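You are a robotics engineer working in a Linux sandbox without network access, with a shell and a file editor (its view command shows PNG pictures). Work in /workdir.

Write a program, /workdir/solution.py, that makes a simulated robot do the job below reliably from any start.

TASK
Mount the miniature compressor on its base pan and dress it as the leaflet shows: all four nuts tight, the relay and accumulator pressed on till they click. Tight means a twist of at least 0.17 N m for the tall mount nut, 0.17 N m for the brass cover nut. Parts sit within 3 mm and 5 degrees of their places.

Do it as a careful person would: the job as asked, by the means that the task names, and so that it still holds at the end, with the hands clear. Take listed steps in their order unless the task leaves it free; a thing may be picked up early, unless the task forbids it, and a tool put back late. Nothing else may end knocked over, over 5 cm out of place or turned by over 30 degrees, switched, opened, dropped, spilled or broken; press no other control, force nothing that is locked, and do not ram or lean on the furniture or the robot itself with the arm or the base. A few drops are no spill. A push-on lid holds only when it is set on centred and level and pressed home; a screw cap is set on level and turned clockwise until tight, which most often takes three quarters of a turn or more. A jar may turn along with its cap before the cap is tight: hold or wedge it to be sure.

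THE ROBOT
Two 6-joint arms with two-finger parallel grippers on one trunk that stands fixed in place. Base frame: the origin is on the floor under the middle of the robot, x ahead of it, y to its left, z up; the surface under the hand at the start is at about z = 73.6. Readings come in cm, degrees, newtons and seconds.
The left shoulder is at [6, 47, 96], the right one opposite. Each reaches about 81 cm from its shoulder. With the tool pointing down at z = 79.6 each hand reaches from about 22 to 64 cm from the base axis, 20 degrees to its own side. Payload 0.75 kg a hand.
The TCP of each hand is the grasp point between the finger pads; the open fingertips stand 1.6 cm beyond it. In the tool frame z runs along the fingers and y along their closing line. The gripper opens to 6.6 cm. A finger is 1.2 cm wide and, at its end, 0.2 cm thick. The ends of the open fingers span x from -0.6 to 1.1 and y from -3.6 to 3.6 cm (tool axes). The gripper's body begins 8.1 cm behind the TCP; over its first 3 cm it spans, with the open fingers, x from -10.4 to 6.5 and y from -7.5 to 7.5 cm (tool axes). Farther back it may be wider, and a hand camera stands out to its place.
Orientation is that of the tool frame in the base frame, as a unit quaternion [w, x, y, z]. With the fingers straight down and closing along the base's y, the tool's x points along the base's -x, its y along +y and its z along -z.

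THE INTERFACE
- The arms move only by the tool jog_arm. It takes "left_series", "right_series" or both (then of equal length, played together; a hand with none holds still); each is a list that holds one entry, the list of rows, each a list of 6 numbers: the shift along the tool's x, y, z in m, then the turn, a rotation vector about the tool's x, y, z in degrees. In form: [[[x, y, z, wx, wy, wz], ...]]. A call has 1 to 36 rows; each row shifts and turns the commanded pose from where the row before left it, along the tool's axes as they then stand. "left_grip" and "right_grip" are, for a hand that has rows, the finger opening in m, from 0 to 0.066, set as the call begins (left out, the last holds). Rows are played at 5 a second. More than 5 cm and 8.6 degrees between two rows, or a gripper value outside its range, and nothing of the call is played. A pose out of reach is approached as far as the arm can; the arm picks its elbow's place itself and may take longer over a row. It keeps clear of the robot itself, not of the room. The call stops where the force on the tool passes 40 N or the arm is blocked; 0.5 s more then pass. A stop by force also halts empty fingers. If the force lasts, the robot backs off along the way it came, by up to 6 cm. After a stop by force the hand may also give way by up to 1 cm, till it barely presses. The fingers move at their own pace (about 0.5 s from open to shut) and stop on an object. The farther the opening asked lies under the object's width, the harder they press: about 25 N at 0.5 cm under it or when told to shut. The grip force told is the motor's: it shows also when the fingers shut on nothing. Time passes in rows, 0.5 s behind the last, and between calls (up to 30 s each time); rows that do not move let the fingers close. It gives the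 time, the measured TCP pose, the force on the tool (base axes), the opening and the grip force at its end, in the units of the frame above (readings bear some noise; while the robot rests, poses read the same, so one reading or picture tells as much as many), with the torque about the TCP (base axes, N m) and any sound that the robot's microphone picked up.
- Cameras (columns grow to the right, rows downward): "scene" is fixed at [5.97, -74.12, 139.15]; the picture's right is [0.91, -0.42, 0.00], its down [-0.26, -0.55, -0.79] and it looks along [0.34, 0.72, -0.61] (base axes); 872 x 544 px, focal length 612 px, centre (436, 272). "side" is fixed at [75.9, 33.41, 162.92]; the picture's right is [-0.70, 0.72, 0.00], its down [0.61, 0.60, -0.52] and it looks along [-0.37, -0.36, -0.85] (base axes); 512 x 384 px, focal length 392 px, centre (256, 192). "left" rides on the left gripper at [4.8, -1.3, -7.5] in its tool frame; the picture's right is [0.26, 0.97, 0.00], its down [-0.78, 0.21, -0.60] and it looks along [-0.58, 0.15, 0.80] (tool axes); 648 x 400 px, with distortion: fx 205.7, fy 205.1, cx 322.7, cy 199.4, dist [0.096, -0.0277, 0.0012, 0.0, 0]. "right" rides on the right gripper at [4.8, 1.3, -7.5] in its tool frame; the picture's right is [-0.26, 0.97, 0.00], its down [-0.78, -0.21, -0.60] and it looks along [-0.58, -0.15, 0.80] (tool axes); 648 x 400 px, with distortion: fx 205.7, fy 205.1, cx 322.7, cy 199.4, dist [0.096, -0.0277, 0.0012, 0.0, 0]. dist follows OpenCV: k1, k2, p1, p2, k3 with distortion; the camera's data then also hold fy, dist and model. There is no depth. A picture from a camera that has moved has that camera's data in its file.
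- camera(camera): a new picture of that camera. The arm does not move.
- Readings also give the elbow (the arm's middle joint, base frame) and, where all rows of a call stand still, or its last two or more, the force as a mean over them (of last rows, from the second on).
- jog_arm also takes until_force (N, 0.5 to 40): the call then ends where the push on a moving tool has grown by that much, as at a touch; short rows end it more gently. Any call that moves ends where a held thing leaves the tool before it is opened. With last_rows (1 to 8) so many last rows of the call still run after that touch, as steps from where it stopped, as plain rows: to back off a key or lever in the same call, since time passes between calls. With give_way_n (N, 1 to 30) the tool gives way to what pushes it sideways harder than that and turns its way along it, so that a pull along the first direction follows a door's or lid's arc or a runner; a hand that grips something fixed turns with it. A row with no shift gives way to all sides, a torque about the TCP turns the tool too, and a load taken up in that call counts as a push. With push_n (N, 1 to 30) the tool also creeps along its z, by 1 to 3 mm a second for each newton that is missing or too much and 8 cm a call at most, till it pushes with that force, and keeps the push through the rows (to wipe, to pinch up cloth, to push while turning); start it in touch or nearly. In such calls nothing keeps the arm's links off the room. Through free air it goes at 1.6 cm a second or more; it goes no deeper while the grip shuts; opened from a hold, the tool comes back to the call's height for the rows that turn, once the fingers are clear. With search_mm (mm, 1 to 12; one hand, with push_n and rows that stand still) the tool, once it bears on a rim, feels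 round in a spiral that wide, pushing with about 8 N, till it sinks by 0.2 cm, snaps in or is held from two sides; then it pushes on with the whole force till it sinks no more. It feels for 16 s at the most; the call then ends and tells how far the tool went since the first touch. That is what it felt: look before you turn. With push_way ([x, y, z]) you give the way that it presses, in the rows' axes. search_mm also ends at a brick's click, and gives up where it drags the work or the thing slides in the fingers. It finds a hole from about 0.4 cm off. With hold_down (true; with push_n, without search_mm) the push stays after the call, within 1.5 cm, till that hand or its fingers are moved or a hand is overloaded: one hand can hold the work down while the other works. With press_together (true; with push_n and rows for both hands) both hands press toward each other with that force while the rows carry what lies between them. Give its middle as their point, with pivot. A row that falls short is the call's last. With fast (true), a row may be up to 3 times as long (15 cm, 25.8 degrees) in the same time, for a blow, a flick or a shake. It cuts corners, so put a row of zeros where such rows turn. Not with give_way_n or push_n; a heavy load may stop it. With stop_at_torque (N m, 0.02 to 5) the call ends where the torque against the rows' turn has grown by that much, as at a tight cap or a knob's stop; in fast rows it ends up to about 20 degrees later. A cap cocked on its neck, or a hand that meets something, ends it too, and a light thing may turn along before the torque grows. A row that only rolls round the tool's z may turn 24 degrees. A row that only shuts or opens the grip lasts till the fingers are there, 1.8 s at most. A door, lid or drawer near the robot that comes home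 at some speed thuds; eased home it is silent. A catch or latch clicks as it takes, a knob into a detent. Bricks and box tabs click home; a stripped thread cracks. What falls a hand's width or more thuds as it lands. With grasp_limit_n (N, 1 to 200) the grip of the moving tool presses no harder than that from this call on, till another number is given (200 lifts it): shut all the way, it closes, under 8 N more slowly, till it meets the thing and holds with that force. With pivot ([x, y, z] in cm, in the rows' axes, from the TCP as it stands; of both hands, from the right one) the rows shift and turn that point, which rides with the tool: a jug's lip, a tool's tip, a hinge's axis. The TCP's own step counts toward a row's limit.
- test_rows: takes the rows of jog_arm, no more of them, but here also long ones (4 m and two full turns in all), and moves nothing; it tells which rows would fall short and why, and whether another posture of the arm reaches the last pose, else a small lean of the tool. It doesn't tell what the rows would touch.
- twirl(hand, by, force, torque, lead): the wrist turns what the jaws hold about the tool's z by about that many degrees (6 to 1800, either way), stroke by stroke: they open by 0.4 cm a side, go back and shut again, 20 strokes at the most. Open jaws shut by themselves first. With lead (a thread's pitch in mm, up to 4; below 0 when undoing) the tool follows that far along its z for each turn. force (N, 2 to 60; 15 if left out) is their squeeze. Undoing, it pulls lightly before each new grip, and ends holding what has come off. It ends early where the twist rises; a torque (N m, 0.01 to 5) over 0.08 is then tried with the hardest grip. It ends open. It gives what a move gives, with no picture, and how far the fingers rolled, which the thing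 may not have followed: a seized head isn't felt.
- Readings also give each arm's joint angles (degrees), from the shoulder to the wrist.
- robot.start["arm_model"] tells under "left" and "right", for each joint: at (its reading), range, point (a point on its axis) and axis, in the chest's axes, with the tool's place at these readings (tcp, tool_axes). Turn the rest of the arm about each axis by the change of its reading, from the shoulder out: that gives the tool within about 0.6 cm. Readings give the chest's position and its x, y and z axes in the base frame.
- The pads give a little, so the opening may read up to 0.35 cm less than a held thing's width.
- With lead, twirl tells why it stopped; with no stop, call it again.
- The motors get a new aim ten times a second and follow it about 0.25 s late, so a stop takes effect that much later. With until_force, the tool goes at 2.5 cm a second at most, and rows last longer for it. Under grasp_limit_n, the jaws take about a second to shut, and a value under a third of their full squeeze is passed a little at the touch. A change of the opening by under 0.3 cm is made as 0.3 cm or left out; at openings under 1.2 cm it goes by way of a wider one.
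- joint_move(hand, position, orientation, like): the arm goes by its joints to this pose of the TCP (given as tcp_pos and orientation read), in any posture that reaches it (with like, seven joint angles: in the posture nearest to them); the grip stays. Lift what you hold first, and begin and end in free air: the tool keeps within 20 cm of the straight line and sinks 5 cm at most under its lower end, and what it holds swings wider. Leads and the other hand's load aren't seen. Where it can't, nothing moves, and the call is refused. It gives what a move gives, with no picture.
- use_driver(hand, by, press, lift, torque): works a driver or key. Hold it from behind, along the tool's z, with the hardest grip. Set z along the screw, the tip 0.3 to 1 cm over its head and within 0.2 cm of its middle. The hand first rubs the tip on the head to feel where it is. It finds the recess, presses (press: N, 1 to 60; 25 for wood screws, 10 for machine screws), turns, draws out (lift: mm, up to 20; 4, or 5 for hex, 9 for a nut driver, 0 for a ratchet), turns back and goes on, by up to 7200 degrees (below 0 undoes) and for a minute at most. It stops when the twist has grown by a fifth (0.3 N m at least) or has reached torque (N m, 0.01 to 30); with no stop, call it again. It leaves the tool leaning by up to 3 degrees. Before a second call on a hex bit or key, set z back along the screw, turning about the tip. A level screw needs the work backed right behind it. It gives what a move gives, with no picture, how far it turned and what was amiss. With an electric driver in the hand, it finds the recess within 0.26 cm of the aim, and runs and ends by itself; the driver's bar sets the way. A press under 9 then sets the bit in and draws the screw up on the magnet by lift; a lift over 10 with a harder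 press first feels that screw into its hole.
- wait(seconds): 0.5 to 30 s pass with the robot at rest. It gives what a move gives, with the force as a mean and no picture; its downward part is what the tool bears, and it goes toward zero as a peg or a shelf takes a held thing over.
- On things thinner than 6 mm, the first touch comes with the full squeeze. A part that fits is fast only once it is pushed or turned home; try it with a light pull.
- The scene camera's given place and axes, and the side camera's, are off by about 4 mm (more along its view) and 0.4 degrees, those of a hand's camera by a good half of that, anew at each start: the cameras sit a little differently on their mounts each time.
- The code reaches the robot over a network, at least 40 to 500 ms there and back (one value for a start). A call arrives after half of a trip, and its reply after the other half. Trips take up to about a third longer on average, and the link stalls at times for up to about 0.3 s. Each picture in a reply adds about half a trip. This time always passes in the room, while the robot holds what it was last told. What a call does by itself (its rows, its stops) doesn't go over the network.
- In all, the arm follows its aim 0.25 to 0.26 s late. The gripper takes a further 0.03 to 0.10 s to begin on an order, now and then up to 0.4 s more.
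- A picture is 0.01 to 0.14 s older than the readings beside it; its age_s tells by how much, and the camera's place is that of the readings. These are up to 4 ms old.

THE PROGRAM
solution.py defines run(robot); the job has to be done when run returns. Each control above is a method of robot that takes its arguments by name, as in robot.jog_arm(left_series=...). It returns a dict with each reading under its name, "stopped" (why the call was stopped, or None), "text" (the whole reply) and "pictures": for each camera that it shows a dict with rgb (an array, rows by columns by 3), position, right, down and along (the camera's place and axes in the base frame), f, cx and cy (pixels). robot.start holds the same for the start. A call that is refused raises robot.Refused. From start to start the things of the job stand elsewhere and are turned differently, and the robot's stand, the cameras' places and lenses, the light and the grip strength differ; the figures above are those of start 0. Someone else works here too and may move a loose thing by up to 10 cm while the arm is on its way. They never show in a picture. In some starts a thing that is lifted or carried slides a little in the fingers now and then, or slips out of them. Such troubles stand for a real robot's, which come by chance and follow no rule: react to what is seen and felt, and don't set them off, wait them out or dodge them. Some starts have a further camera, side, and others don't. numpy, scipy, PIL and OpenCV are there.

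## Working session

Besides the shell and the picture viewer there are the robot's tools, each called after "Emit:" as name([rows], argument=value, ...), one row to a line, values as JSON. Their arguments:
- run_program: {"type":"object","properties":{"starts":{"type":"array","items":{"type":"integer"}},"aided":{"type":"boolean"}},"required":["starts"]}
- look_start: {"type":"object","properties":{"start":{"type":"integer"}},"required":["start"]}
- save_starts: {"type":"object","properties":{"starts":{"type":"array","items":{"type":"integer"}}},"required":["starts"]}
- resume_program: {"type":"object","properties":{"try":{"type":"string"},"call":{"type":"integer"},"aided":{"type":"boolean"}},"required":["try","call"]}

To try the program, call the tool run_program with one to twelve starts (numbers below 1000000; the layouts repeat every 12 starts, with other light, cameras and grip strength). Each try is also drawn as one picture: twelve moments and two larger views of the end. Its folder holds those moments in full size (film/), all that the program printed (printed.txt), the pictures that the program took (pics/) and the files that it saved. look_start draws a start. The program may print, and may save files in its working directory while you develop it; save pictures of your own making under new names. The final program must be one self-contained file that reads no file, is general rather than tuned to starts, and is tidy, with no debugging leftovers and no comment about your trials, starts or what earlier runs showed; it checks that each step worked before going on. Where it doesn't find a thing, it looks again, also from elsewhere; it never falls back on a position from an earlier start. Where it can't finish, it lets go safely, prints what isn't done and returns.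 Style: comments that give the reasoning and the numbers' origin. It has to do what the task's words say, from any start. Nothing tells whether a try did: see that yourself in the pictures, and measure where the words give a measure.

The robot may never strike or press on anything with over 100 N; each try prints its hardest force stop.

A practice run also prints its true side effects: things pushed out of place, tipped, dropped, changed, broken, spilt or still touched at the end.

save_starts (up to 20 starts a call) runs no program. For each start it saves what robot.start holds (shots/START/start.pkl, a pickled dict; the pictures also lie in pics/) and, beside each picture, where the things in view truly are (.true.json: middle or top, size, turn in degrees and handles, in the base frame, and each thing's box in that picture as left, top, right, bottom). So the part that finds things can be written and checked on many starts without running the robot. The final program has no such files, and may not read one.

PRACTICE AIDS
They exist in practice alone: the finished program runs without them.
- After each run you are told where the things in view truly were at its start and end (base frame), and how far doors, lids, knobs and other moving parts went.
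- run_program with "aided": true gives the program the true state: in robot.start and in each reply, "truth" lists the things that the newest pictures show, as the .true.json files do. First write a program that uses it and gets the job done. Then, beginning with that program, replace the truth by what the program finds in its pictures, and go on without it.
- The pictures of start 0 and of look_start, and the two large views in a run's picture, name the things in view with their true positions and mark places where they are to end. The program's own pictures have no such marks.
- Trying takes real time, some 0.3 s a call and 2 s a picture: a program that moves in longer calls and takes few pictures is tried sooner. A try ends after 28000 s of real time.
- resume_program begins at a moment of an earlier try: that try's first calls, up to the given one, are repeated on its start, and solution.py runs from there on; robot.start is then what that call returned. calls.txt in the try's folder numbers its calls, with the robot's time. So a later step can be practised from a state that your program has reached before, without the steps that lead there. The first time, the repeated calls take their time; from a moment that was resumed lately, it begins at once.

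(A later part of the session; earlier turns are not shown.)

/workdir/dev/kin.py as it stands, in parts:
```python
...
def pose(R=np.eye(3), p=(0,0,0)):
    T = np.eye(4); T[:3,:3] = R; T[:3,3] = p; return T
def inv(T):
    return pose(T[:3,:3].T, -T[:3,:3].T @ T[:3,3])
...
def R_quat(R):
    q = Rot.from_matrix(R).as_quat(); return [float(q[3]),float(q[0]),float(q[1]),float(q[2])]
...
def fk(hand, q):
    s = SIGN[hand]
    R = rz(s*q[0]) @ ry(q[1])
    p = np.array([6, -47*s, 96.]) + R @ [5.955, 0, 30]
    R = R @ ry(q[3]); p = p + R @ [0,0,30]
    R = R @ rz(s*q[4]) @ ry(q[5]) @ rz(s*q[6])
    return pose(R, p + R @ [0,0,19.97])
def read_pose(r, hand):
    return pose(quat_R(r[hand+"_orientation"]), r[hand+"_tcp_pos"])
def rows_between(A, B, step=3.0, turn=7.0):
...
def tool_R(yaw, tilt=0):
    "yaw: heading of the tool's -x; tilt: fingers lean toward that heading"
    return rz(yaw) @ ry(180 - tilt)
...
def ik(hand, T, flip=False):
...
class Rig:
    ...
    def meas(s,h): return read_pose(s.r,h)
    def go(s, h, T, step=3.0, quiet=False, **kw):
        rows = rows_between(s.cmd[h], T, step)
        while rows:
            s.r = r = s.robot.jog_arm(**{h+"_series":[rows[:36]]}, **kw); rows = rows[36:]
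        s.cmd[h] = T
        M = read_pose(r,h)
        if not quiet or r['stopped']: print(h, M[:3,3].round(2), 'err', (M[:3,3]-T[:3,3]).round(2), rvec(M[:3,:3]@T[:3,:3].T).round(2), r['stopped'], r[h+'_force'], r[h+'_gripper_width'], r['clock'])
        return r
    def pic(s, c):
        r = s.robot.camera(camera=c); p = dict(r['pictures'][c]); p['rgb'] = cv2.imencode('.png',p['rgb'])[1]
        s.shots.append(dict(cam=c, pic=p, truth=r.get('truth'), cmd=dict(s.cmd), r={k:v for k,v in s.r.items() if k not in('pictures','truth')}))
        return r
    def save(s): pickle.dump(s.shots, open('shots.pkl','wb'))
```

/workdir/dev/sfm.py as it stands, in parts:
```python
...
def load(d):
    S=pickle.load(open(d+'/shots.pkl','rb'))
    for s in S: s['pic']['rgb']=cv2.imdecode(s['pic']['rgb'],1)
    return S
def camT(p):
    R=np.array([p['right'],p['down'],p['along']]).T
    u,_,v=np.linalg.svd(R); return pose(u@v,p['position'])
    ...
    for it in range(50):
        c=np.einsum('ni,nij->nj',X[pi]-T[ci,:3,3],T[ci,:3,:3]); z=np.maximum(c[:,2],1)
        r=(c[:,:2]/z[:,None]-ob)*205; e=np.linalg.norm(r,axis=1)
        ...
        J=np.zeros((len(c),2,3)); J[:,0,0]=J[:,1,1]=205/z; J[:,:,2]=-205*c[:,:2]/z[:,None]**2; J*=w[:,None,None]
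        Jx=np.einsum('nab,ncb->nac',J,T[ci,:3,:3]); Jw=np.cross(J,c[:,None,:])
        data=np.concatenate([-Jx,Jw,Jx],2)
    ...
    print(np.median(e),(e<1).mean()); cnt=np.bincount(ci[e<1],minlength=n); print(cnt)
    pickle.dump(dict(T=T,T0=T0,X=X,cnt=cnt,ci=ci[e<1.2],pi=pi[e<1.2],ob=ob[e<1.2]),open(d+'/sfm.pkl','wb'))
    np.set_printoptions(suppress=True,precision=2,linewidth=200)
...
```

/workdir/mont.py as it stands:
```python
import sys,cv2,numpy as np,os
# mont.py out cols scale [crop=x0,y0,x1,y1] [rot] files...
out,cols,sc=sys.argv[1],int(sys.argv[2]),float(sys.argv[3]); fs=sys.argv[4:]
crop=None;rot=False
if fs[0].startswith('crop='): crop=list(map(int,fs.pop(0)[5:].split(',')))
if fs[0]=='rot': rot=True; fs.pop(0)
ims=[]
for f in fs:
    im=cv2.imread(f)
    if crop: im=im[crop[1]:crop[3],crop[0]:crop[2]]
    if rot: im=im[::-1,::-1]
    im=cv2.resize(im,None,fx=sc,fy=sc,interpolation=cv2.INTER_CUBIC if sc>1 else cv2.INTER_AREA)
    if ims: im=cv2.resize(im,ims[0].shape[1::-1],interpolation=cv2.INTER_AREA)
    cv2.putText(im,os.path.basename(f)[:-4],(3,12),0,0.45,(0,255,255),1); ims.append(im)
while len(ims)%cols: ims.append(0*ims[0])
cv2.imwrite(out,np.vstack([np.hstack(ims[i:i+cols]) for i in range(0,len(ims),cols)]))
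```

```bash
cd /workdir/dev; cat > e5.py <<'E'
def run(robot):
    np.set_printoptions(suppress=True,precision=2,linewidth=200)
    g = Rig(robot); h="right"; J=[0,1,3,4,5,6]
    g.go("left", pose(tool_R(-20), [25,40,108]))
    def play(qs):
        rows=[]
        for q in qs:
            T=fk(h,q); rows+=rows_between(g.cmd[h],T,5,8.6); g.cmd[h]=T
        g.r=robot.jog_arm(right_series=[rows])
    T=pose(tool_R(30,0),[47,-12,90]); q=ik(h,T)
    g.r=robot.joint_move(hand=h, position=T[:3,3].tolist(), orientation=R_quat(T[:3,:3]), like=ik(h,T).tolist()); g.cmd[h]=T
    log=[]
    A=np.array([0.5,1,0,1,1,1,1])
    for u in list(range(1,41))+list(range(39,-21,-1)):
        qc=q+A*u*0.05; play([qc]); log.append((qc,g.r[h+'_joint angles'],g.meas(h),g.r[h+'_force']))
    for u in range(-19,21):
        qc=q+A*u*0.05; play([qc+[0,0,0,0,0,0,3],qc+[0,0,0,0,0,0,3],qc,qc]); log.append((qc,g.r[h+'_joint angles'],g.meas(h),g.r[h+'_force']))
    pickle.dump(log,open('log.pkl','wb'))
    import os; print(os.cpu_count(), os.getcwd(), os.getloadavg())
E
cat kin.py e5.py > ../solution.py
cat > plot.py <<'E'
import numpy as np,cv2
COL=[(200,0,0),(0,0,220),(0,150,0),(0,140,200),(160,0,160),(0,0,0)]
def plot(series,w=520,h=300,title=''):
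    im=np.full((h,w,3),255,np.uint8)
    series=[(np.arange(len(s)),np.asarray(s)) if not isinstance(s,tuple) else s for s in series]
    X=np.concatenate([s[0] for s in series]);Y=np.concatenate([s[1] for s in series])
    x0,x1,y0,y1=X.min(),X.max()+1e-9,Y.min(),Y.max()+1e-9
    for k,(x,y) in enumerate(series):
        p=np.c_[45+(x-x0)/(x1-x0)*(w-55),h-20-(y-y0)/(y1-y0)*(h-40)].astype(np.int32)
        cv2.polylines(im,[p],False,COL[k%6],1,cv2.LINE_AA)
        for a in p: cv2.circle(im,tuple(map(int,a)),1,COL[k%6],-1)
    for t,o in((f'{y1:.2f}',(0,24)),(f'{y0:.2f}',(0,h-20)),(f'{x0:.1f}',(45,h-4)),(f'{x1:.1f}',(w-45,h-4)),(title,(w//2,12))): cv2.putText(im,t,o,0,0.4,(0,0,0),1)
    return im
def grid(ims,c):
    ims=list(ims)
    while len(ims)%c: ims.append(0*ims[0])
    return np.vstack([np.hstack(ims[i:i+c]) for i in range(0,len(ims),c)])
E
```

```text
(no output)
```

Emit:
run_program(starts=[0])

```text
start 0: the program ran to its end; ended at 137 s after 142 calls; force stops 0; side effects: none; picture: runs/006_start0/film.png
truly, at the start (base frame, cm): miniature compressor middle [51.1, -28.5, 80.3], turned -88.0 degrees; black rubber mount middle [30.2, 25.6, 75.4], turned -34.0 degrees; red rubber bush middle [43.9, 14.4, 75.3], turned 11.0 degrees; black rubber mount middle [58.2, 29.5, 75.4], turned -3.0 degrees; red rubber bush middle [49.7, 14.7, 75.3], turned 34.0 degrees; black rubber mount middle [52.3, 26.2, 75.4], turned -98.0 degrees; red rubber bush middle [30.9, 3.9, 75.3], turned -71.0 degrees; overload protector middle [42.5, -41.7, 74.4], turned -10.0 degrees; round terminal cover middle [32.5, -15.8, 76.0], turned -72.0 degrees; tall mount nut middle [36.7, 18.6, 75.8], turned -179.0 degrees; tall mount nut middle [41.9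, 33.1, 74.9], turned 16.0 degrees; tall mount nut middle [60.7, 22.0, 74.8], turned -89.0 degrees; suction accumulator middle [34.0, -39.7, 76.1], turned 59.0 degrees; blue start relay middle [58.1, 14.9, 75.5], turned -127.0 degrees; brass cover nut middle [29.5, -26.8, 74.7], turned 106.0 degrees; beige kit board middle [45.0, -4.2, 74.7], turned -88.0 degrees
truly, at the end (base frame, cm): miniature compressor middle [51.1, -28.5, 80.3], turned -88.0 degrees; black rubber mount middle [30.2, 25.6, 75.4], turned -34.0 degrees; red rubber bush middle [43.9, 14.4, 75.3], turned 11.0 degrees; black rubber mount middle [58.2, 29.5, 75.4], turned -3.0 degrees; red rubber bush middle [49.7, 14.7, 75.3], turned 34.0 degrees; black rubber mount middle [52.3, 26.2, 75.4], turned -98.0 degrees; red rubber bush middle [30.9, 3.9, 75.3], turned -71.0 degrees; overload protector middle [42.5, -41.7, 74.4], turned -10.0 degrees; round terminal cover middle [32.5, -15.8, 76.0], turned -72.0 degrees; tall mount nut middle [36.7, 18.6, 75.8], turned -179.0 degrees; tall mount nut middle [41.9, 33.1, 74.9], turned 16.0 degrees; tall mount nut middle [60.7, 22.0, 74.8], turned -89.0 degrees; suction accumulator middle [34.0, -39.7, 76.1], turned 59.0 degrees; blue start relay middle [58.1, 14.9, 75.5], turned -127.0 degrees; brass cover nut middle [29.5, -26.8, 74.7], turned 106.0 degrees; beige kit board middle [45.0, -4.2, 74.7], turned -88.0 degrees
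left [ 25.01  40.11 108.01] err [0.01 0.11 0.01] [-0.58 -0.01  0.19] None [2.8, -0.6, 0.6] 6.61 2.6
2 /workdir/runs/006_start0 (0.09375, 0.3896484375, 0.2373046875)
```

```bash
cd /workdir/dev; python3 -c "
from kin import *; from plot import *
L=pickle.load(open('../runs/006_start0/log.pkl','rb'))
qc=np.array([l[0] for l in L]);qm=np.array([l[1] for l in L]);qi=np.array([ik('right',l[2]) for l in L])
cv2.imwrite('../v/a.png',grid([plot([qc[:,j],qm[:,j],qi[:,j]],title=str(j)) for j in (0,1,3,4,5,6)],3))"
```

```text
(no output)
```

View /workdir/v/a.png

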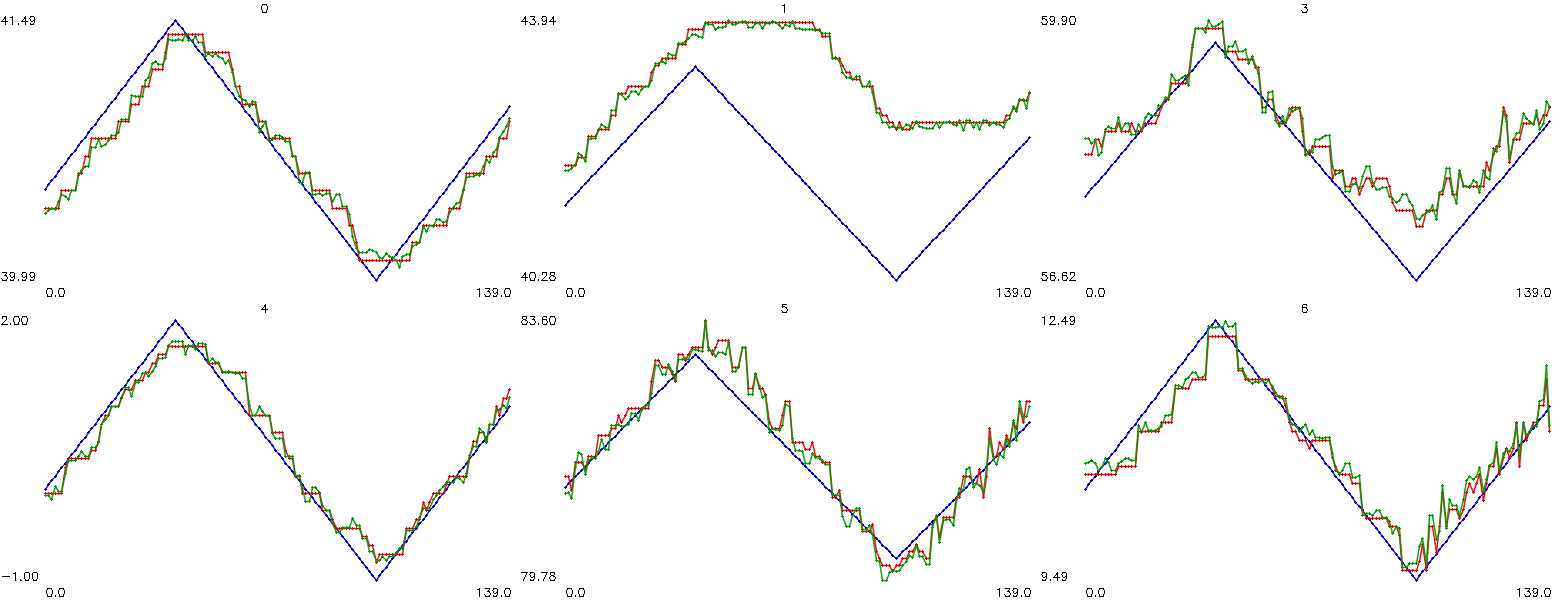

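```bash
mkdir -p /workdir/src; cd /workdir/src; cat > 10_geometry.py <<'E'
import itertools
import math

import cv2
import numpy as np
from scipy import ndimage

HANDS = ("left", "right")
OTHER = {"left": "right", "right": "left"}
UP = np.array([0.0, 0.0, 1.0])


class Trouble(Exception):
    """A step did not work out; the caller looks again and retries, or gives the job up."""


# ---------------------------------------------------------------------------------------------
# Rigid geometry. Lengths are cm, angles degrees, poses 4 x 4 matrices in the base frame.
# ---------------------------------------------------------------------------------------------

def rot_x(deg):
    c, s = math.cos(math.radians(deg)), math.sin(math.radians(deg))
    return np.array([[1, 0, 0], [0, c, -s], [0, s, c]])


def rot_y(deg):
    c, s = math.cos(math.radians(deg)), math.sin(math.radians(deg))
    return np.array([[c, 0, s], [0, 1, 0], [-s, 0, c]])


def rot_z(deg):
    c, s = math.cos(math.radians(deg)), math.sin(math.radians(deg))
    return np.array([[c, -s, 0], [s, c, 0], [0, 0, 1]])


def rot(vector):
    """The rotation matrix of a rotation vector."""
    return cv2.Rodrigues(np.radians(np.asarray(vector, float)))[0]


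def rotvec(R):
    """The rotation vector of a rotation matrix."""
    v = np.array([R[2, 1] - R[1, 2], R[0, 2] - R[2, 0], R[1, 0] - R[0, 1]]) / 2
    sine, cosine = norm(v), (R[0, 0] + R[1, 1] + R[2, 2] - 1) / 2
    if sine < 1e-9:
        return np.degrees(v if cosine > 0 else cv2.Rodrigues(np.array(R[:3, :3]))[0].ravel())
    return v * (math.degrees(math.atan2(sine, cosine)) / sine)


def pose(R=None, p=(0, 0, 0)):
    T = np.eye(4)
    if R is not None:
        T[:3, :3] = R
    T[:3, 3] = p
    return T


def inverse(T):
    return pose(T[:3, :3].T, -T[:3, :3].T @ T[:3, 3])


def apply(T, points):
    return np.asarray(points, float) @ T[:3, :3].T + T[:3, 3]


def shifted(T, by):
    return pose(T[:3, :3], T[:3, 3] + by)


def between(A, B, t):
    """The pose a share t of the way from A to B."""
    turn = rotvec(A[:3, :3].T @ B[:3, :3])
    return pose(A[:3, :3] @ rot(turn * t), A[:3, 3] + t * (B[:3, 3] - A[:3, 3]))


def norm(v):
    return math.sqrt(float(np.dot(v, v)))


def unit(v):
    v = np.asarray(v, float)
    return v / np.maximum(np.linalg.norm(v, axis=-1, keepdims=True), 1e-12)


def angle(a, b):
    return math.degrees(math.acos(np.clip(np.dot(unit(a), unit(b)), -1, 1)))


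def wrap(deg):
    return (deg + 180) % 360 - 180


def heading(v):
    return math.degrees(math.atan2(v[1], v[0]))


def swing(a, b):
    """The least rotation that takes direction a to direction b."""
    axis = np.cross(a, b)
    if norm(axis) < 1e-9:
        axis = np.cross(a, [1, 0, 0] if abs(a[0]) < 0.9 else [0, 1, 0])
    return rot(unit(axis) * angle(a, b))


# ---------------------------------------------------------------------------------------------
# Kinematics. The link lengths and joint ranges are those of robot.start["arm_model"]; the
# third of its seven joints is fixed and left out here.
# ---------------------------------------------------------------------------------------------

MIRROR = {"left": -1.0, "right": 1.0}
UPPER_ARM = np.array([5.955, 0.0, 30.0])
FOREARM = 30.0
WRIST_TO_TCP = 19.97
# A few degrees inside the ranges; the elbow is straight at 11 degrees and is kept bent.
JOINT_LOW = np.array([-170.0, -100.0, 22.0, -170.0, -100.0, -171.0])
JOINT_HIGH = np.array([170.0, 68.5, 165.0, 170.0, 122.0, 171.0])
MOVING_JOINTS = [0, 1, 3, 4, 5, 6]


class Chain:
    """Forward and inverse kinematics of one arm, whose three wrist axes meet in a point."""

    def __init__(self, hand, shoulder):
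        self.sign, self.shoulder = MIRROR[hand], np.asarray(shoulder, float)

    def links(self, q):
        """The elbow, the wrist and the tool pose at the joint angles q."""
        R = rot_z(self.sign * q[0]) @ rot_y(q[1])
        elbow = self.shoulder + R @ UPPER_ARM
        R = R @ rot_y(q[2])
        wrist = elbow + FOREARM * R[:, 2]
        R = R @ rot_z(self.sign * q[3]) @ rot_y(q[4]) @ rot_z(self.sign * q[5])
        return elbow, wrist, pose(R, wrist + WRIST_TO_TCP * R[:, 2])

    def forward(self, q):
        return self.links(q)[2]

    def solve(self, T, flipped=False, strict=True):
        """The joint angles for a tool pose, with the wrist bent one way or (flipped) the
        other. None where it is out of reach, unless strict is off."""
        w = T[:3, 3] - WRIST_TO_TCP * T[:3, 2] - self.shoulder
        upper, crank = norm(UPPER_ARM), math.degrees(math.atan2(UPPER_ARM[0], UPPER_ARM[2]))
        cosine = (np.dot(w, w) - upper ** 2 - FOREARM ** 2) / (2 * upper * FOREARM)
        if abs(cosine) > 1 and strict:
            return None
        bend = math.acos(max(-1.0, min(1.0, cosine)))
        waist = heading(w)
        shoulder = math.degrees(math.atan2(math.hypot(w[0], w[1]), w[2])
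                                - math.atan2(FOREARM * math.sin(bend), upper + FOREARM * math.cos(bend))) - crank
        elbow = math.degrees(bend) + crank
        M = (rot_z(waist) @ rot_y(shoulder + elbow)).T @ T[:3, :3]
        pitch = math.degrees(math.acos(max(-1.0, min(1.0, M[2, 2]))))
        twist, roll = heading(M[:2, 2]), heading((-M[2, 0], M[2, 1]))
        if flipped:
            twist, pitch, roll = wrap(twist + 180), -pitch, wrap(roll + 180)
        q = np.array([self.sign * waist, shoulder, elbow, self.sign * twist, pitch, self.sign * roll])
        if strict and not ((q >= JOINT_LOW).all() and (q <= JOINT_HIGH).all()):
            return None
        return q


E
cd ../dev; cat > ba2.py <<'E'
import sys,pickle
exec(open('../src/10_geometry.py').read())
from sfm import load,camT
from kin import read_pose
np.set_printoptions(suppress=True,precision=3,linewidth=200)
d=sys.argv[1]; S=load(d)[4:94]; B=pickle.load(open(d+'/sfm.pkl','rb'))
ch={h:Chain(h,[6,-47*MIRROR[h],96]) for h in HANDS}
M={h:np.median([inverse(read_pose(s['r'],h))@camT(s['pic']) for s in S if s['cam']==h],axis=0) for h in HANDS}
for h in HANDS:
    u,_,v=np.linalg.svd(M[h][:3,:3]); M[h][:3,:3]=u@v; print(M[h][:3])
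Q=[ch[s['cam']].solve(camT(s['pic'])@inverse(M[s['cam']]),strict=False) for s in S]
print(np.std([q-np.array(s['r'][s['cam']+'_joint angles'])[MOVING_JOINTS] for q,s in zip(Q,S)],0))
print(np.std([(camT(s['pic'])@inverse(M[s['cam']]))[:3,3]-s['r'][s['cam']+'_tcp_pos'] for q,s in zip(Q,S)],0))
hi=np.array([HANDS.index(s['cam']) for s in S])
def cam(i,y): h=S[i]['cam']; return ch[h].forward(Q[i]+y[:6])@M[h]@pose(rot(y[6:9]),y[9:12])
ci,pi,ob=B['ci'],B['pi'],B['ob']
ok=np.bincount(pi)[pi]>=3; ci,pi,ob=ci[ok],pi[ok],ob[ok]
for intr in (0,1):
  X=B['X'].copy(); x=np.zeros((2,16)); sig=np.tile(np.r_[[3]*6,[0.25]*3,[0.3]*3,np.array([1,1,2,5])*(1 if intr else 1e-6)],2)
  for it in range(14):
    T=np.array([cam(i,x[hi[i]]) for i in range(90)]); D=np.zeros((90,6,32))
    for i in range(90):
        for k in range(12):
            y=x[hi[i]].copy(); y[k]+=1e-3; T2=cam(i,y); D[i,:,16*hi[i]+k]=np.r_[T2[:3,3]-T[i,:3,3],np.radians(rotvec(T[i,:3,:3].T@T2[:3,:3]))]/1e-3
    c=np.einsum('ni,nij->nj',X[pi]-T[ci,:3,3],T[ci,:3,:3]); z=np.maximum(c[:,2],1)
    I=x[hi[ci],12:]; r2=(ob**2).sum(1,keepdims=True)
    r=(c[:,:2]/z[:,None]-ob)*205+I[:,:2]+I[:,2:3]*ob+I[:,3:]*ob*r2; e=np.linalg.norm(r,axis=1)
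    sc=max(0.4,20*0.5**it); w=1/np.sqrt(1+(e/sc)**2)/0.3
    J=np.zeros((len(c),2,3)); J[:,0,0]=J[:,1,1]=205/z; J[:,:,2]=-205*c[:,:2]/z[:,None]**2
    Jx=np.einsum('nab,ncb->nac',J,T[ci,:3,:3]); Jw=np.cross(J,c[:,None,:])
    Jp=np.concatenate([-Jx,Jw],2)@D[ci]
    n=np.arange(len(c)); o=16*hi[ci]+12; Jp[n,0,o]=1; Jp[n,1,o+1]=1; Jp[n,:,o+2]=ob; Jp[n,:,o+3]=ob*r2
    Jp*=w[:,None,None]; Jx*=w[:,None,None]; rw=r*w[:,None]
    C=np.zeros((len(X),3,3))+1e-4*np.eye(3); np.add.at(C,pi,Jx.transpose(0,2,1)@Jx)
    Bm=np.zeros((len(X),32,3)); np.add.at(Bm,pi,Jp.transpose(0,2,1)@Jx); gx=np.zeros((len(X),3)); np.add.at(gx,pi,np.einsum('nab,na->nb',Jx,rw))
    A=Jp.reshape(-1,32); Ci=np.linalg.inv(C); BC=Bm@Ci
    H=A.T@A+np.diag(1/sig**2)-np.einsum('nab,ncb->ac',BC,Bm); g=A.T@rw.ravel()+x.ravel()/sig**2-np.einsum('nab,nb->a',BC,gx)
    dx=-np.linalg.solve(H,g); X-=np.einsum('nab,nb->na',Ci,gx+np.einsum('nab,a->nb',Bm,dx)); x+=dx.reshape(2,16)
  print(np.median(e)); print(x); print(np.sqrt(np.diag(np.linalg.inv(H))).reshape(2,16))
  pickle.dump(dict(x=x,X=X,M=M),open(d+f'/cal{intr}.pkl','wb'))
E
python3 ba2.py ../runs/003_start0; python3 ba2.py ../runs/003_start12
```

```text
[[ 0.256 -0.776 -0.576  4.756]
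 [ 0.967  0.206  0.152 -1.17 ]
 [ 0.    -0.596  0.803 -7.547]]
[[-0.256 -0.776 -0.576  4.717]
 [ 0.967 -0.205 -0.153  1.281]
 [ 0.001 -0.596  0.803 -7.521]]
[0.035 0.052 0.089 0.08  0.086 0.063]
[0.016 0.016 0.016]
0.28144659778952696
[[-0.621 -0.004  0.029  0.673  2.85   1.03   0.05  -0.147 -0.104 -0.189 -0.086  0.259 -0.     0.     0.    -0.   ]
 [ 1.086  0.1   -0.124 -2.144  1.109 -2.884  0.02  -0.137 -0.118 -0.118 -0.079  0.248  0.     0.     0.     0.   ]]
[[0.005 0.012 0.016 0.004 0.01  0.249 0.006 0.148 0.2   0.021 0.006 0.006 0.    0.    0.    0.   ]
 [0.005 0.01  0.012 0.003 0.009 0.249 0.005 0.148 0.2   0.021 0.006 0.005 0.    0.    0.    0.   ]]
0.27745468557048375
[[-0.627 -0.013  0.031  0.672  2.852  1.005  0.014 -0.16  -0.112 -0.211 -0.079  0.215 -0.232  0.182  0.403 -0.142]
 [ 1.089  0.1   -0.135 -2.146  1.11  -2.884 -0.034 -0.139 -0.12  -0.111 -0.059  0.191  0.022  0.354  0.324  0.059]]
[[0.005 0.012 0.017 0.004 0.01  0.249 0.009 0.148 0.2   0.022 0.008 0.012 0.039 0.047 0.056 0.029]
 [0.005 0.01  0.012 0.003 0.009 0.249 0.009 0.148 0.2   0.022 0.007 0.01  0.037 0.046 0.055 0.024]]
[[ 0.256 -0.775 -0.577  4.755]
 [ 0.967  0.205  0.154 -1.17 ]
 [-0.001 -0.597  0.802 -7.548]]
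[[-0.255 -0.775 -0.577  4.709]
 [ 0.967 -0.205 -0.152  1.277]
 [-0.001 -0.597  0.802 -7.525]]
[0.033 0.069 0.118 0.073 0.095 0.067]
[0.017 0.017 0.017]
0.2641393660715972
[[-0.545 -0.023  0.014  0.731  2.827  1.17   0.089  0.072  0.036  0.101  0.067  0.484 -0.     0.     0.    -0.   ]
 [ 1.047  0.022  0.048 -2.162  1.046 -2.602 -0.076  0.036  0.012 -0.102  0.145  0.39   0.     0.     0.     0.   ]]
[[0.006 0.013 0.019 0.004 0.012 0.249 0.007 0.148 0.2   0.021 0.008 0.007 0.    0.    0.    0.   ]
 [0.006 0.012 0.015 0.004 0.011 0.249 0.006 0.149 0.199 0.02  0.007 0.007 0.    0.    0.    0.   ]]
0.25837026742575636
[[-0.567 -0.04   0.01   0.73   2.834  1.158  0.061  0.073  0.036  0.102  0.087  0.429 -0.013  0.233  0.351  0.021]
 [ 1.054  0.02   0.012 -2.171  1.054 -2.607 -0.169  0.032  0.007 -0.076  0.158  0.226  0.156  0.495  0.836  0.274]]
[[0.006 0.014 0.02  0.004 0.013 0.249 0.011 0.148 0.2   0.022 0.01  0.016 0.054 0.058 0.082 0.033]
 [0.006 0.012 0.015 0.004 0.011 0.249 0.011 0.149 0.199 0.022 0.009 0.013 0.047 0.055 0.07  0.031]]
```

```bash
cd /workdir/dev; cat > e6.py <<'E'
OFF={'left':np.array([-0.62,0,0,0.03,0.67,2.85,1.03]),'right':np.array([1.086,0.1,0,-0.124,-2.144,1.109,-2.884])}
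def run(robot):
    np.set_printoptions(suppress=True,precision=2,linewidth=200)
    g = Rig(robot)
    def jm(h,T):
        q=ik(h,T)
        if q is None: print('no',T[:3,3]); return False
        q=q-OFF[h]; T=fk(h,q)
        try: g.r=robot.joint_move(hand=h, position=T[:3,3].tolist(), orientation=R_quat(T[:3,:3]), like=q.tolist())
        except robot.Refused as e: print(e); return False
        g.cmd[h]=T; g.go(h,T,quiet=True); return True
    jm('left',pose(tool_R(-70,35),[28,17,103]))
    for a in range(-120,210,20):
        if jm('right',pose(tool_R(a),[42,-8,95])): g.pic('scene'); g.pic('left'); g.pic('right')
    jm('left',pose(tool_R(-70,55),[28,15,94]))
    for a in range(200,-130,-20):
        if jm('right',pose(tool_R(a),[39,-5,95])): g.pic('left')
    jm('right',pose(tool_R(0),[42,-5,90]))
    for w in (0.066,0.055,0.044,0.033,0.022,0.012,0.0,0.066):
        g.go('right',g.cmd['right'],right_grip=w,quiet=True); g.pic('right'); g.pic('left')
    jm('left',pose(tool_R(-20),[25,40,108]))
    def orbit(h,p,yaws,tilt=0):
        jm(h,pose(g.cmd[h][:3,:3],[*g.cmd[h][:2,3],96]))
        jm(h,pose(tool_R(yaws[0],tilt),[p[0],p[1],96]))
        for a in yaws:
            if jm(h,pose(tool_R(a,tilt),p)): g.pic(h)
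    orbit('right',[49.8,-28.6,91],[-100,-40,20,80,140])
    orbit('right',[48.5,-29,90.5],[80,40,0,-40],35)
    orbit('right',[42,-29,84],[0,30,-30],20)
    orbit('right',[45,-9,85],[-20,30,90,150])
    orbit('right',[44,-9,84],[0,50],30)
    orbit('right',[36,-5,80],[0],35)
    orbit('right',[34,-39.7,82],[-100,-30,40,110,170])
    orbit('right',[42.5,-41.7,79.5],[160,90,10,-80])
    orbit('right',[29.5,-26.8,79.8],[-80,10,100,190])
    orbit('right',[32.5,-15.8,81.5],[190,100,10,-80])
    jm('right',pose(tool_R(0),[32.5,-15.8,100]));jm('right',pose(tool_R(20),[25,-40,108]))
    orbit('left',[60.5,22.2,81],[-110,-70,-25,20,70],3)
    orbit('left',[52.3,26.2,80.5],[90,0,-90,-180])
    orbit('left',[50.3,26.2,80],[0,-50],35)
    orbit('left',[42,15.4,80],[-10,-60],35)
    orbit('left',[35,19.5,80.5],[-20,-80],30)
    orbit('left',[36.7,18.6,81.5],[-80,40])
    orbit('left',[56.5,17,80.5],[-20,-60],25)
    orbit('left',[30.9,3.9,80.5],[-120,-30,60])
    g.save()
E
cat kin.py e6.py > ../solution.py
```

```text
(no output)
```

Emit:
run_program(starts=[0])

```text
start 0: the program ran to its end; ended at 326 s after 414 calls; force stops 0; side effects: none; picture: runs/007_start0/film.png
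truly, at the start (base frame, cm): miniature compressor middle [51.1, -28.5, 80.3], turned -88.0 degrees; black rubber mount middle [30.2, 25.6, 75.4], turned -34.0 degrees; red rubber bush middle [43.9, 14.4, 75.3], turned 11.0 degrees; black rubber mount middle [58.2, 29.5, 75.4], turned -3.0 degrees; red rubber bush middle [49.7, 14.7, 75.3], turned 34.0 degrees; black rubber mount middle [52.3, 26.2, 75.4], turned -98.0 degrees; red rubber bush middle [30.9, 3.9, 75.3], turned -71.0 degrees; overload protector middle [42.5, -41.7, 74.4], turned -10.0 degrees; round terminal cover middle [32.5, -15.8, 76.0], turned -72.0 degrees; tall mount nut middle [36.7, 18.6, 75.8], turned -179.0 degrees; tall mount nut middle [41.9, 33.1, 74.9], turned 16.0 degrees; tall mount nut middle [60.7, 22.0, 74.8], turned -89.0 degrees; suction accumulator middle [34.0, -39.7, 76.1], turned 59.0 degrees; blue start relay middle [58.1, 14.9, 75.5], turned -127.0 degrees; brass cover nut middle [29.5, -26.8, 74.7], turned 106.0 degrees; beige kit board middle [45.0, -4.2, 74.7], turned -88.0 degrees
truly, at the end (base frame, cm): miniature compressor middle [51.1, -28.5, 80.3], turned -88.0 degrees; black rubber mount middle [30.2, 25.6, 75.4], turned -34.0 degrees; red rubber bush middle [43.9, 14.4, 75.3], turned 11.0 degrees; black rubber mount middle [58.2, 29.5, 75.4], turned -3.0 degrees; red rubber bush middle [49.7, 14.7, 75.3], turned 34.0 degrees; black rubber mount middle [52.3, 26.2, 75.4], turned -98.0 degrees; red rubber bush middle [30.9, 3.9, 75.3], turned -71.0 degrees; overload protector middle [42.5, -41.7, 74.4], turned -10.0 degrees; round terminal cover middle [32.5, -15.8, 76.0], turned -72.0 degrees; tall mount nut middle [36.7, 18.6, 75.8], turned -179.0 degrees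; tall mount nut middle [41.9, 33.1, 74.9], turned 16.0 degrees; tall mount nut middle [60.7, 22.0, 74.8], turned -89.0 degrees; suction accumulator middle [34.0, -39.7, 76.1], turned 59.0 degrees; blue start relay middle [58.1, 14.9, 75.5], turned -127.0 degrees; brass cover nut middle [29.5, -26.8, 74.7], turned 106.0 degrees; beige kit board middle [45.0, -4.2, 74.7], turned -88.0 degrees
no [60.5 22.2 96. ]
no [61.23 21.38 96.  ]
```

```bash
cd /workdir; ls runs/007_start0/pics/*.png | wc -l; python3 mont.py v/a.png 4 0.7 $(ls runs/007_start0/pics/*left.png | sed -n '3p;7p;8p;12p;21p;25p;26p;30p;38p;41p;44p;34p')
```

```text
146
```

View /workdir/v/a.png

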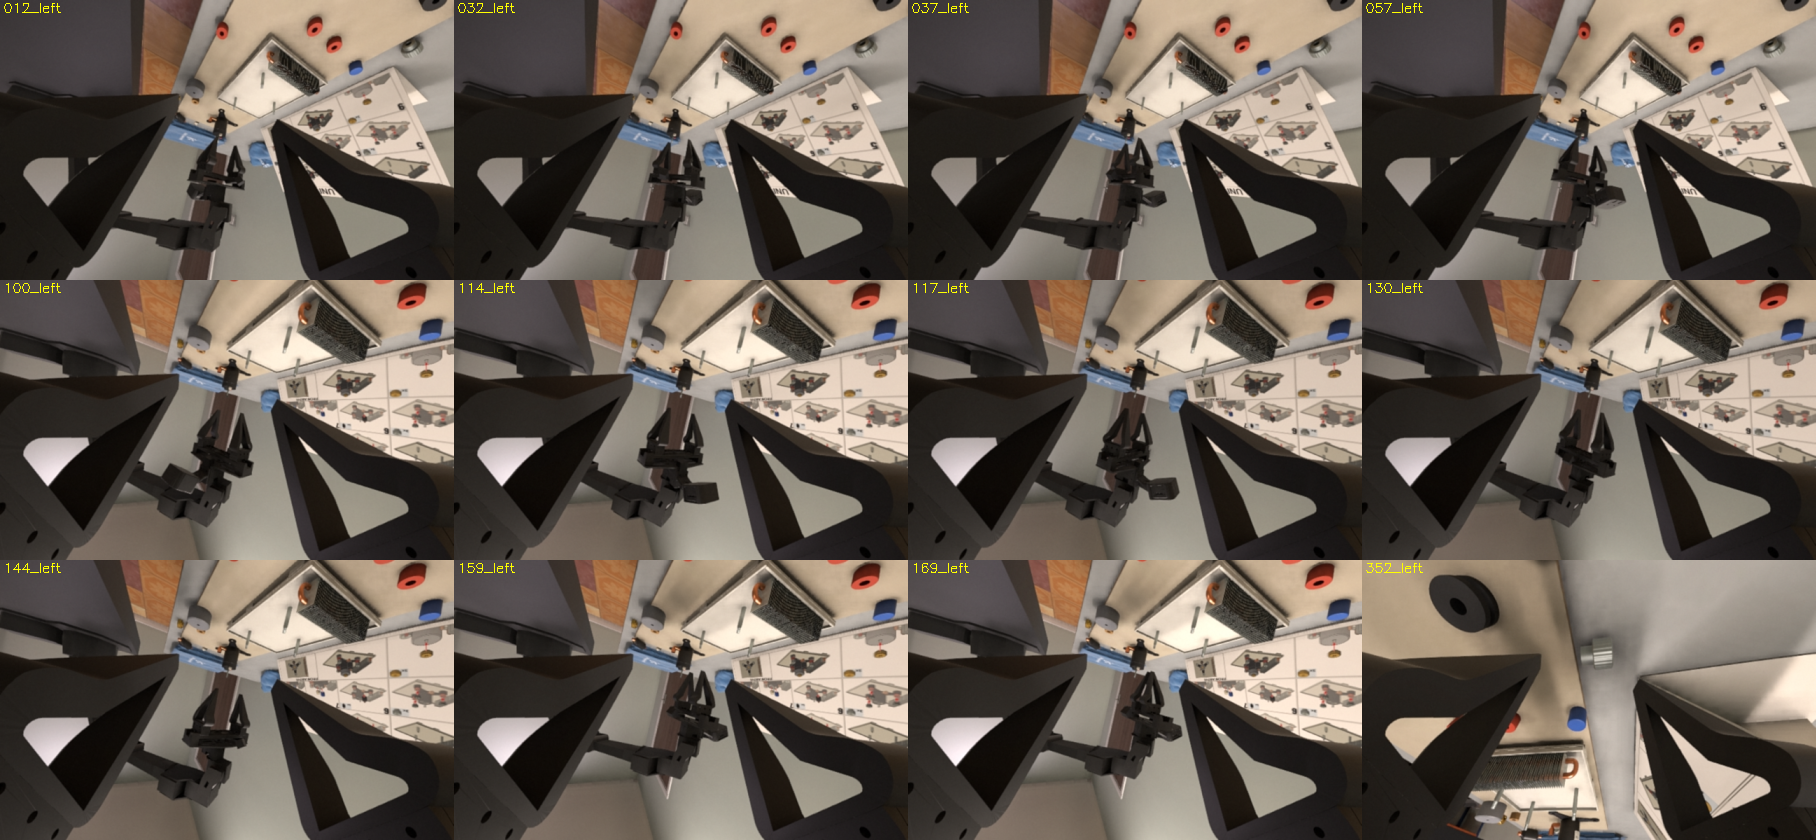

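```bash
cd /workdir/dev; cat > meas.py <<'E'
import sys,pickle,json,glob
exec(open('../src/10_geometry.py').read())
from sfm import load,camT
from kin import read_pose
from plot import *
np.set_printoptions(suppress=True,precision=3,linewidth=200)
CAL=pickle.load(open('../runs/003_start0/cal1.pkl','rb'))
ch={h:Chain(h,[6,-47*MIRROR[h],96]) for h in HANDS}
def true_tool(h,T,r=None):
    fl=r is not None and r[h+'_joint angles'][5]<0
    return ch[h].forward(ch[h].solve(T,fl,strict=False)+CAL['x'][HANDS.index(h)][:6])
class V:
    def __init__(s,sh):
        p=sh['pic']; s.h=h=sh['cam']; s.rgb=p['rgb']; s.T=camT(p); s.r=sh['r']
        s.f=np.array([p['f'],p.get('fy',p['f'])]); s.c=np.array([p['cx'],p['cy']])-0.5; s.d=np.array(p.get('dist',np.zeros(5)))
        if h in HANDS:
            y=CAL['x'][HANDS.index(h)]; s.tool=true_tool(h,s.T@inverse(CAL['M'][h]),s.r); s.T=s.tool@CAL['M'][h]@pose(rot(y[6:9]),y[9:12])
            s.c=s.c+y[12:14]; s.f=s.f+y[14]
    def proj(s,P):
        c=(np.asarray(P,float)-s.T[:3,3])@s.T[:3,:3]; z=np.maximum(c[...,2],1e-3); x=c[...,0]/z;y=c[...,1]/z; r2=x*x+y*y; bad=r2>4
        r2=np.minimum(r2,4);k=1+s.d[0]*r2+s.d[1]*r2*r2
        uv=np.stack([x*k+2*s.d[2]*x*y,y*k+s.d[2]*(r2+2*y*y)],-1)*s.f+s.c
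        uv[bad]=-1000; return uv
    def ortho(s,F,x0,x1,y0,y1,ppc=40,gridl=1):
        "plane z=0 of frame F"
        xs=np.arange(x0,x1,1/ppc); ys=np.arange(y1,y0,-1/ppc); X,Y=np.meshgrid(xs,ys)
        uv=s.proj(apply(F,np.stack([X,Y,0*X],-1))).astype(np.float32)
        im=cv2.remap(s.rgb,uv[...,0],uv[...,1],cv2.INTER_CUBIC)[...,::-1].copy()
        if gridl:
            o=im.copy()
            for x in np.arange(np.ceil(x0),x1,gridl): u=int(round((x-x0)*ppc)); o[:,min(u,o.shape[1]-1)]=(0,255,0) if x else (0,0,255); cv2.putText(im,f'{x:g}',(u+1,10),0,0.35,(0,255,255))
            for y in np.arange(np.ceil(y0),y1,gridl): u=int(round((y1-y)*ppc)); o[min(u,len(o)-1)]=(0,255,0) if y else (0,0,255); cv2.putText(im,f'{y:g}',(1,u-1),0,0.35,(0,255,255))
            im=cv2.addWeighted(im,0.75,o,0.25,0)
        return im
def views(d): return [V(s) for s in load('../runs/'+d)]
E
cat > carve.py <<'E'
from meas import *
W=views('007_start0')
W=[v for v in W[:70] if v.r['right_gripper_width']>6.5]
st=0.2; ax=[np.arange(-14,9,st),np.arange(-9,9,st),np.arange(-22,3,st)]
P=np.stack(np.meshgrid(*ax,indexing='ij'),-1).reshape(-1,3); cnt=np.zeros(len(P),int)
for v in W:
    if v.h=='right': continue
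    T=true_tool('right',read_pose(v.r,'right')); a=np.where(cnt<3)[0]
    m=cv2.erode((v.rgb.max(2)>92).astype(np.uint8),np.ones((1,1) if v.h=='left' else (7,7)))
    uv=np.round(v.proj(apply(T,P[a]))).astype(int); ok=(uv>=0).all(1)&(uv<m.shape[::-1]).all(1)
    cnt[a[ok]]+=m[uv[ok,1],uv[ok,0]]
O=(cnt<2).reshape([len(a) for a in ax]); np.save('occ.npy',O)
def show(M,a,b,t=''):
    im=cv2.cvtColor(cv2.resize((255-np.clip(M.T,0,230)).astype(np.uint8),None,fx=4,fy=4,interpolation=0),8)
    for x in range(int(a[0]),int(a[-1])+1,2): u=int((x-a[0])/st*4+2); im[::2,u]=(0,0,255); cv2.putText(im,str(x),(u+1,10),0,0.35,(200,0,0))
    for x in range(int(b[0])//2*2+2,int(b[-1])+1,2): u=int((x-b[0])/st*4+2); im[u,::2]=(0,0,255); cv2.putText(im,str(x),(1,u-1),0,0.35,(200,0,0))
    cv2.putText(im,t,(30,30),0,0.5,(0,100,0)); return im
top=np.hstack([show(O.sum(1)*3+60*O.any(1),ax[0],ax[2]),show(O.sum(0)*3+60*O.any(0),ax[1],ax[2])])
sl=grid([show(O[:,:,int((z+22)/st)]*150,ax[0],ax[1],str(z)) for z in (-1,-3,-5,-7,-9.5,-14)],3)
cv2.imwrite('../v/a.png',np.vstack([np.pad(top,((0,0),(0,sl.shape[1]-top.shape[1]),(0,0))),sl]))
E
python3 carve.py
```

```text
(no output)
```

View /workdir/v/a.png

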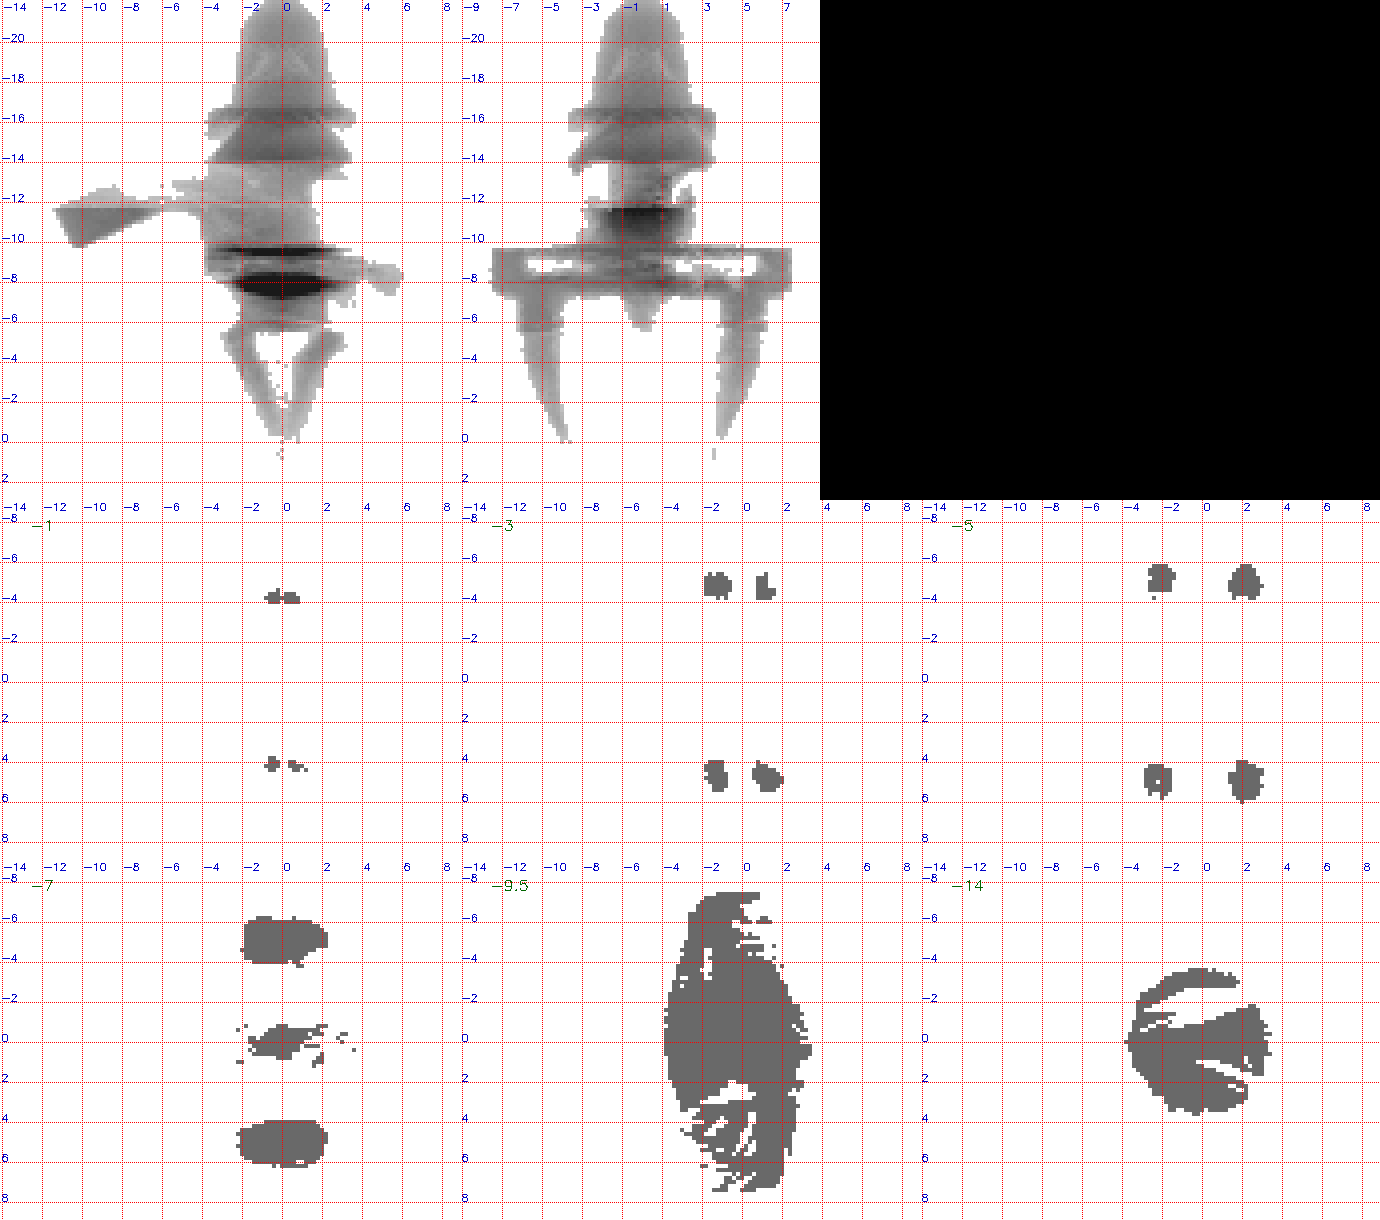

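```bash
cd /workdir/dev; python3 - <<'E'
from meas import *
W=views('007_start0')
ims=[]
for i in range(82,99):
    im=cv2.resize(W[i].rgb[:330,120:540,::-1],None,fx=0.75,fy=0.75,interpolation=cv2.INTER_AREA); cv2.putText(im,str(i),(3,14),0,0.5,(0,255,255)); ims.append(im)
cv2.imwrite('../v/a.png',grid(ims,6))
for i in range(80,len(W)): print(i,W[i].h,W[i].T[:3,3].round(1),end=' | ')
E
```

```text
80 right [37.2 -3.9 96.5] | 81 left [23.7 22.6 94.4] | 82 right [37.2 -3.9 96.6] | 83 left [23.7 22.6 94.4] | 84 right [ 51.7 -24.2  98. ] | 85 right [ 46.9 -24.8  97.9] | 86 right [ 44.9 -29.2  97.9] | 87 right [ 47.7 -33.1  97.8] | 88 right [ 52.6 -32.6  97.8] | 89 right [ 45.9 -36.7  93.6] | 90 right [ 41.5 -33.4  92.7] | 91 right [ 40.2 -28.1  93. ] | 92 right [ 42.8 -23.1  93.3] | 93 right [ 35.  -27.9  89.1] | 94 right [ 35.2 -31.5  88.5] | 95 right [ 36.2 -24.8  88.8] | 96 right [41.  -6.4 91.9] | 97 right [ 40.2 -10.5  91.6] | 98 right [ 43.7 -13.9  91.6] | 99 right [ 48.3 -12.5  91.5] | 100 right [36.3 -8.  87.7] | 101 right [ 37.8 -14.4  86.4] | 102 right [28.  -4.  83.1] | 103 right [ 35.9 -35.2  89.3] | 104 right [ 30.4 -36.4  89.2] | 105 right [ 29.6 -41.9  89.2] | 106 right [ 34.4 -44.5  89.1] | 107 right [ 38.3 -41.7  89.1] | 108 right [ 46.5 -44.3  86.6] | 109 right [ 41.2 -46.4  86.6] | 110 right [ 37.5 -41.4  86.6] | 111 right [ 42.6 -36.9  86.6] | 112 right [ 29.8 -22.   87. ] | 113 right [ 24.6 -26.5  87. ] | 114 right [ 29.1 -31.6  87. ] | 115 right [ 34.2 -27.2  86.9] | 116 right [ 37.3 -16.2  88.7] | 117 right [ 32.2 -20.8  88.6] | 118 right [ 27.6 -15.7  88.5] | 119 right [ 32.8 -11.1  88.5] | 120 left [60.6 27.6 87.2] | 121 left [57.1 26.5 85.8] | 122 left [55.  23.4 85.7] | 123 left [56.1 19.5 86.9] | 124 left [59.9 17.1 87.5] | 125 left [53.6 21.5 87.4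] | 126 left [47.5 24.8 87.3] | 127 left [50.7 30.9 87.2] | 128 left [56.6 27.6 87.1] | 129 left [42.3 25.  83.1] | 130 left [43.8 31.4 83. ] | 131 left [33.8 15.6 83.1] | 132 left [36.4 21.7 82.2] | 133 left [27.3 20.9 84.4] | 134 left [31.8 27.  84.2] | 135 left [34.5 23.  88.7] | 136 left [33.9 14.7 88.4] | 137 left [49.  18.3 84.7] | 138 left [51.2 22.8 84.4] | 139 left [32.   8.6 87.6] | 140 left [26.   5.2 87.4] | 141 left [29.6 -0.7 87.2] | 
```

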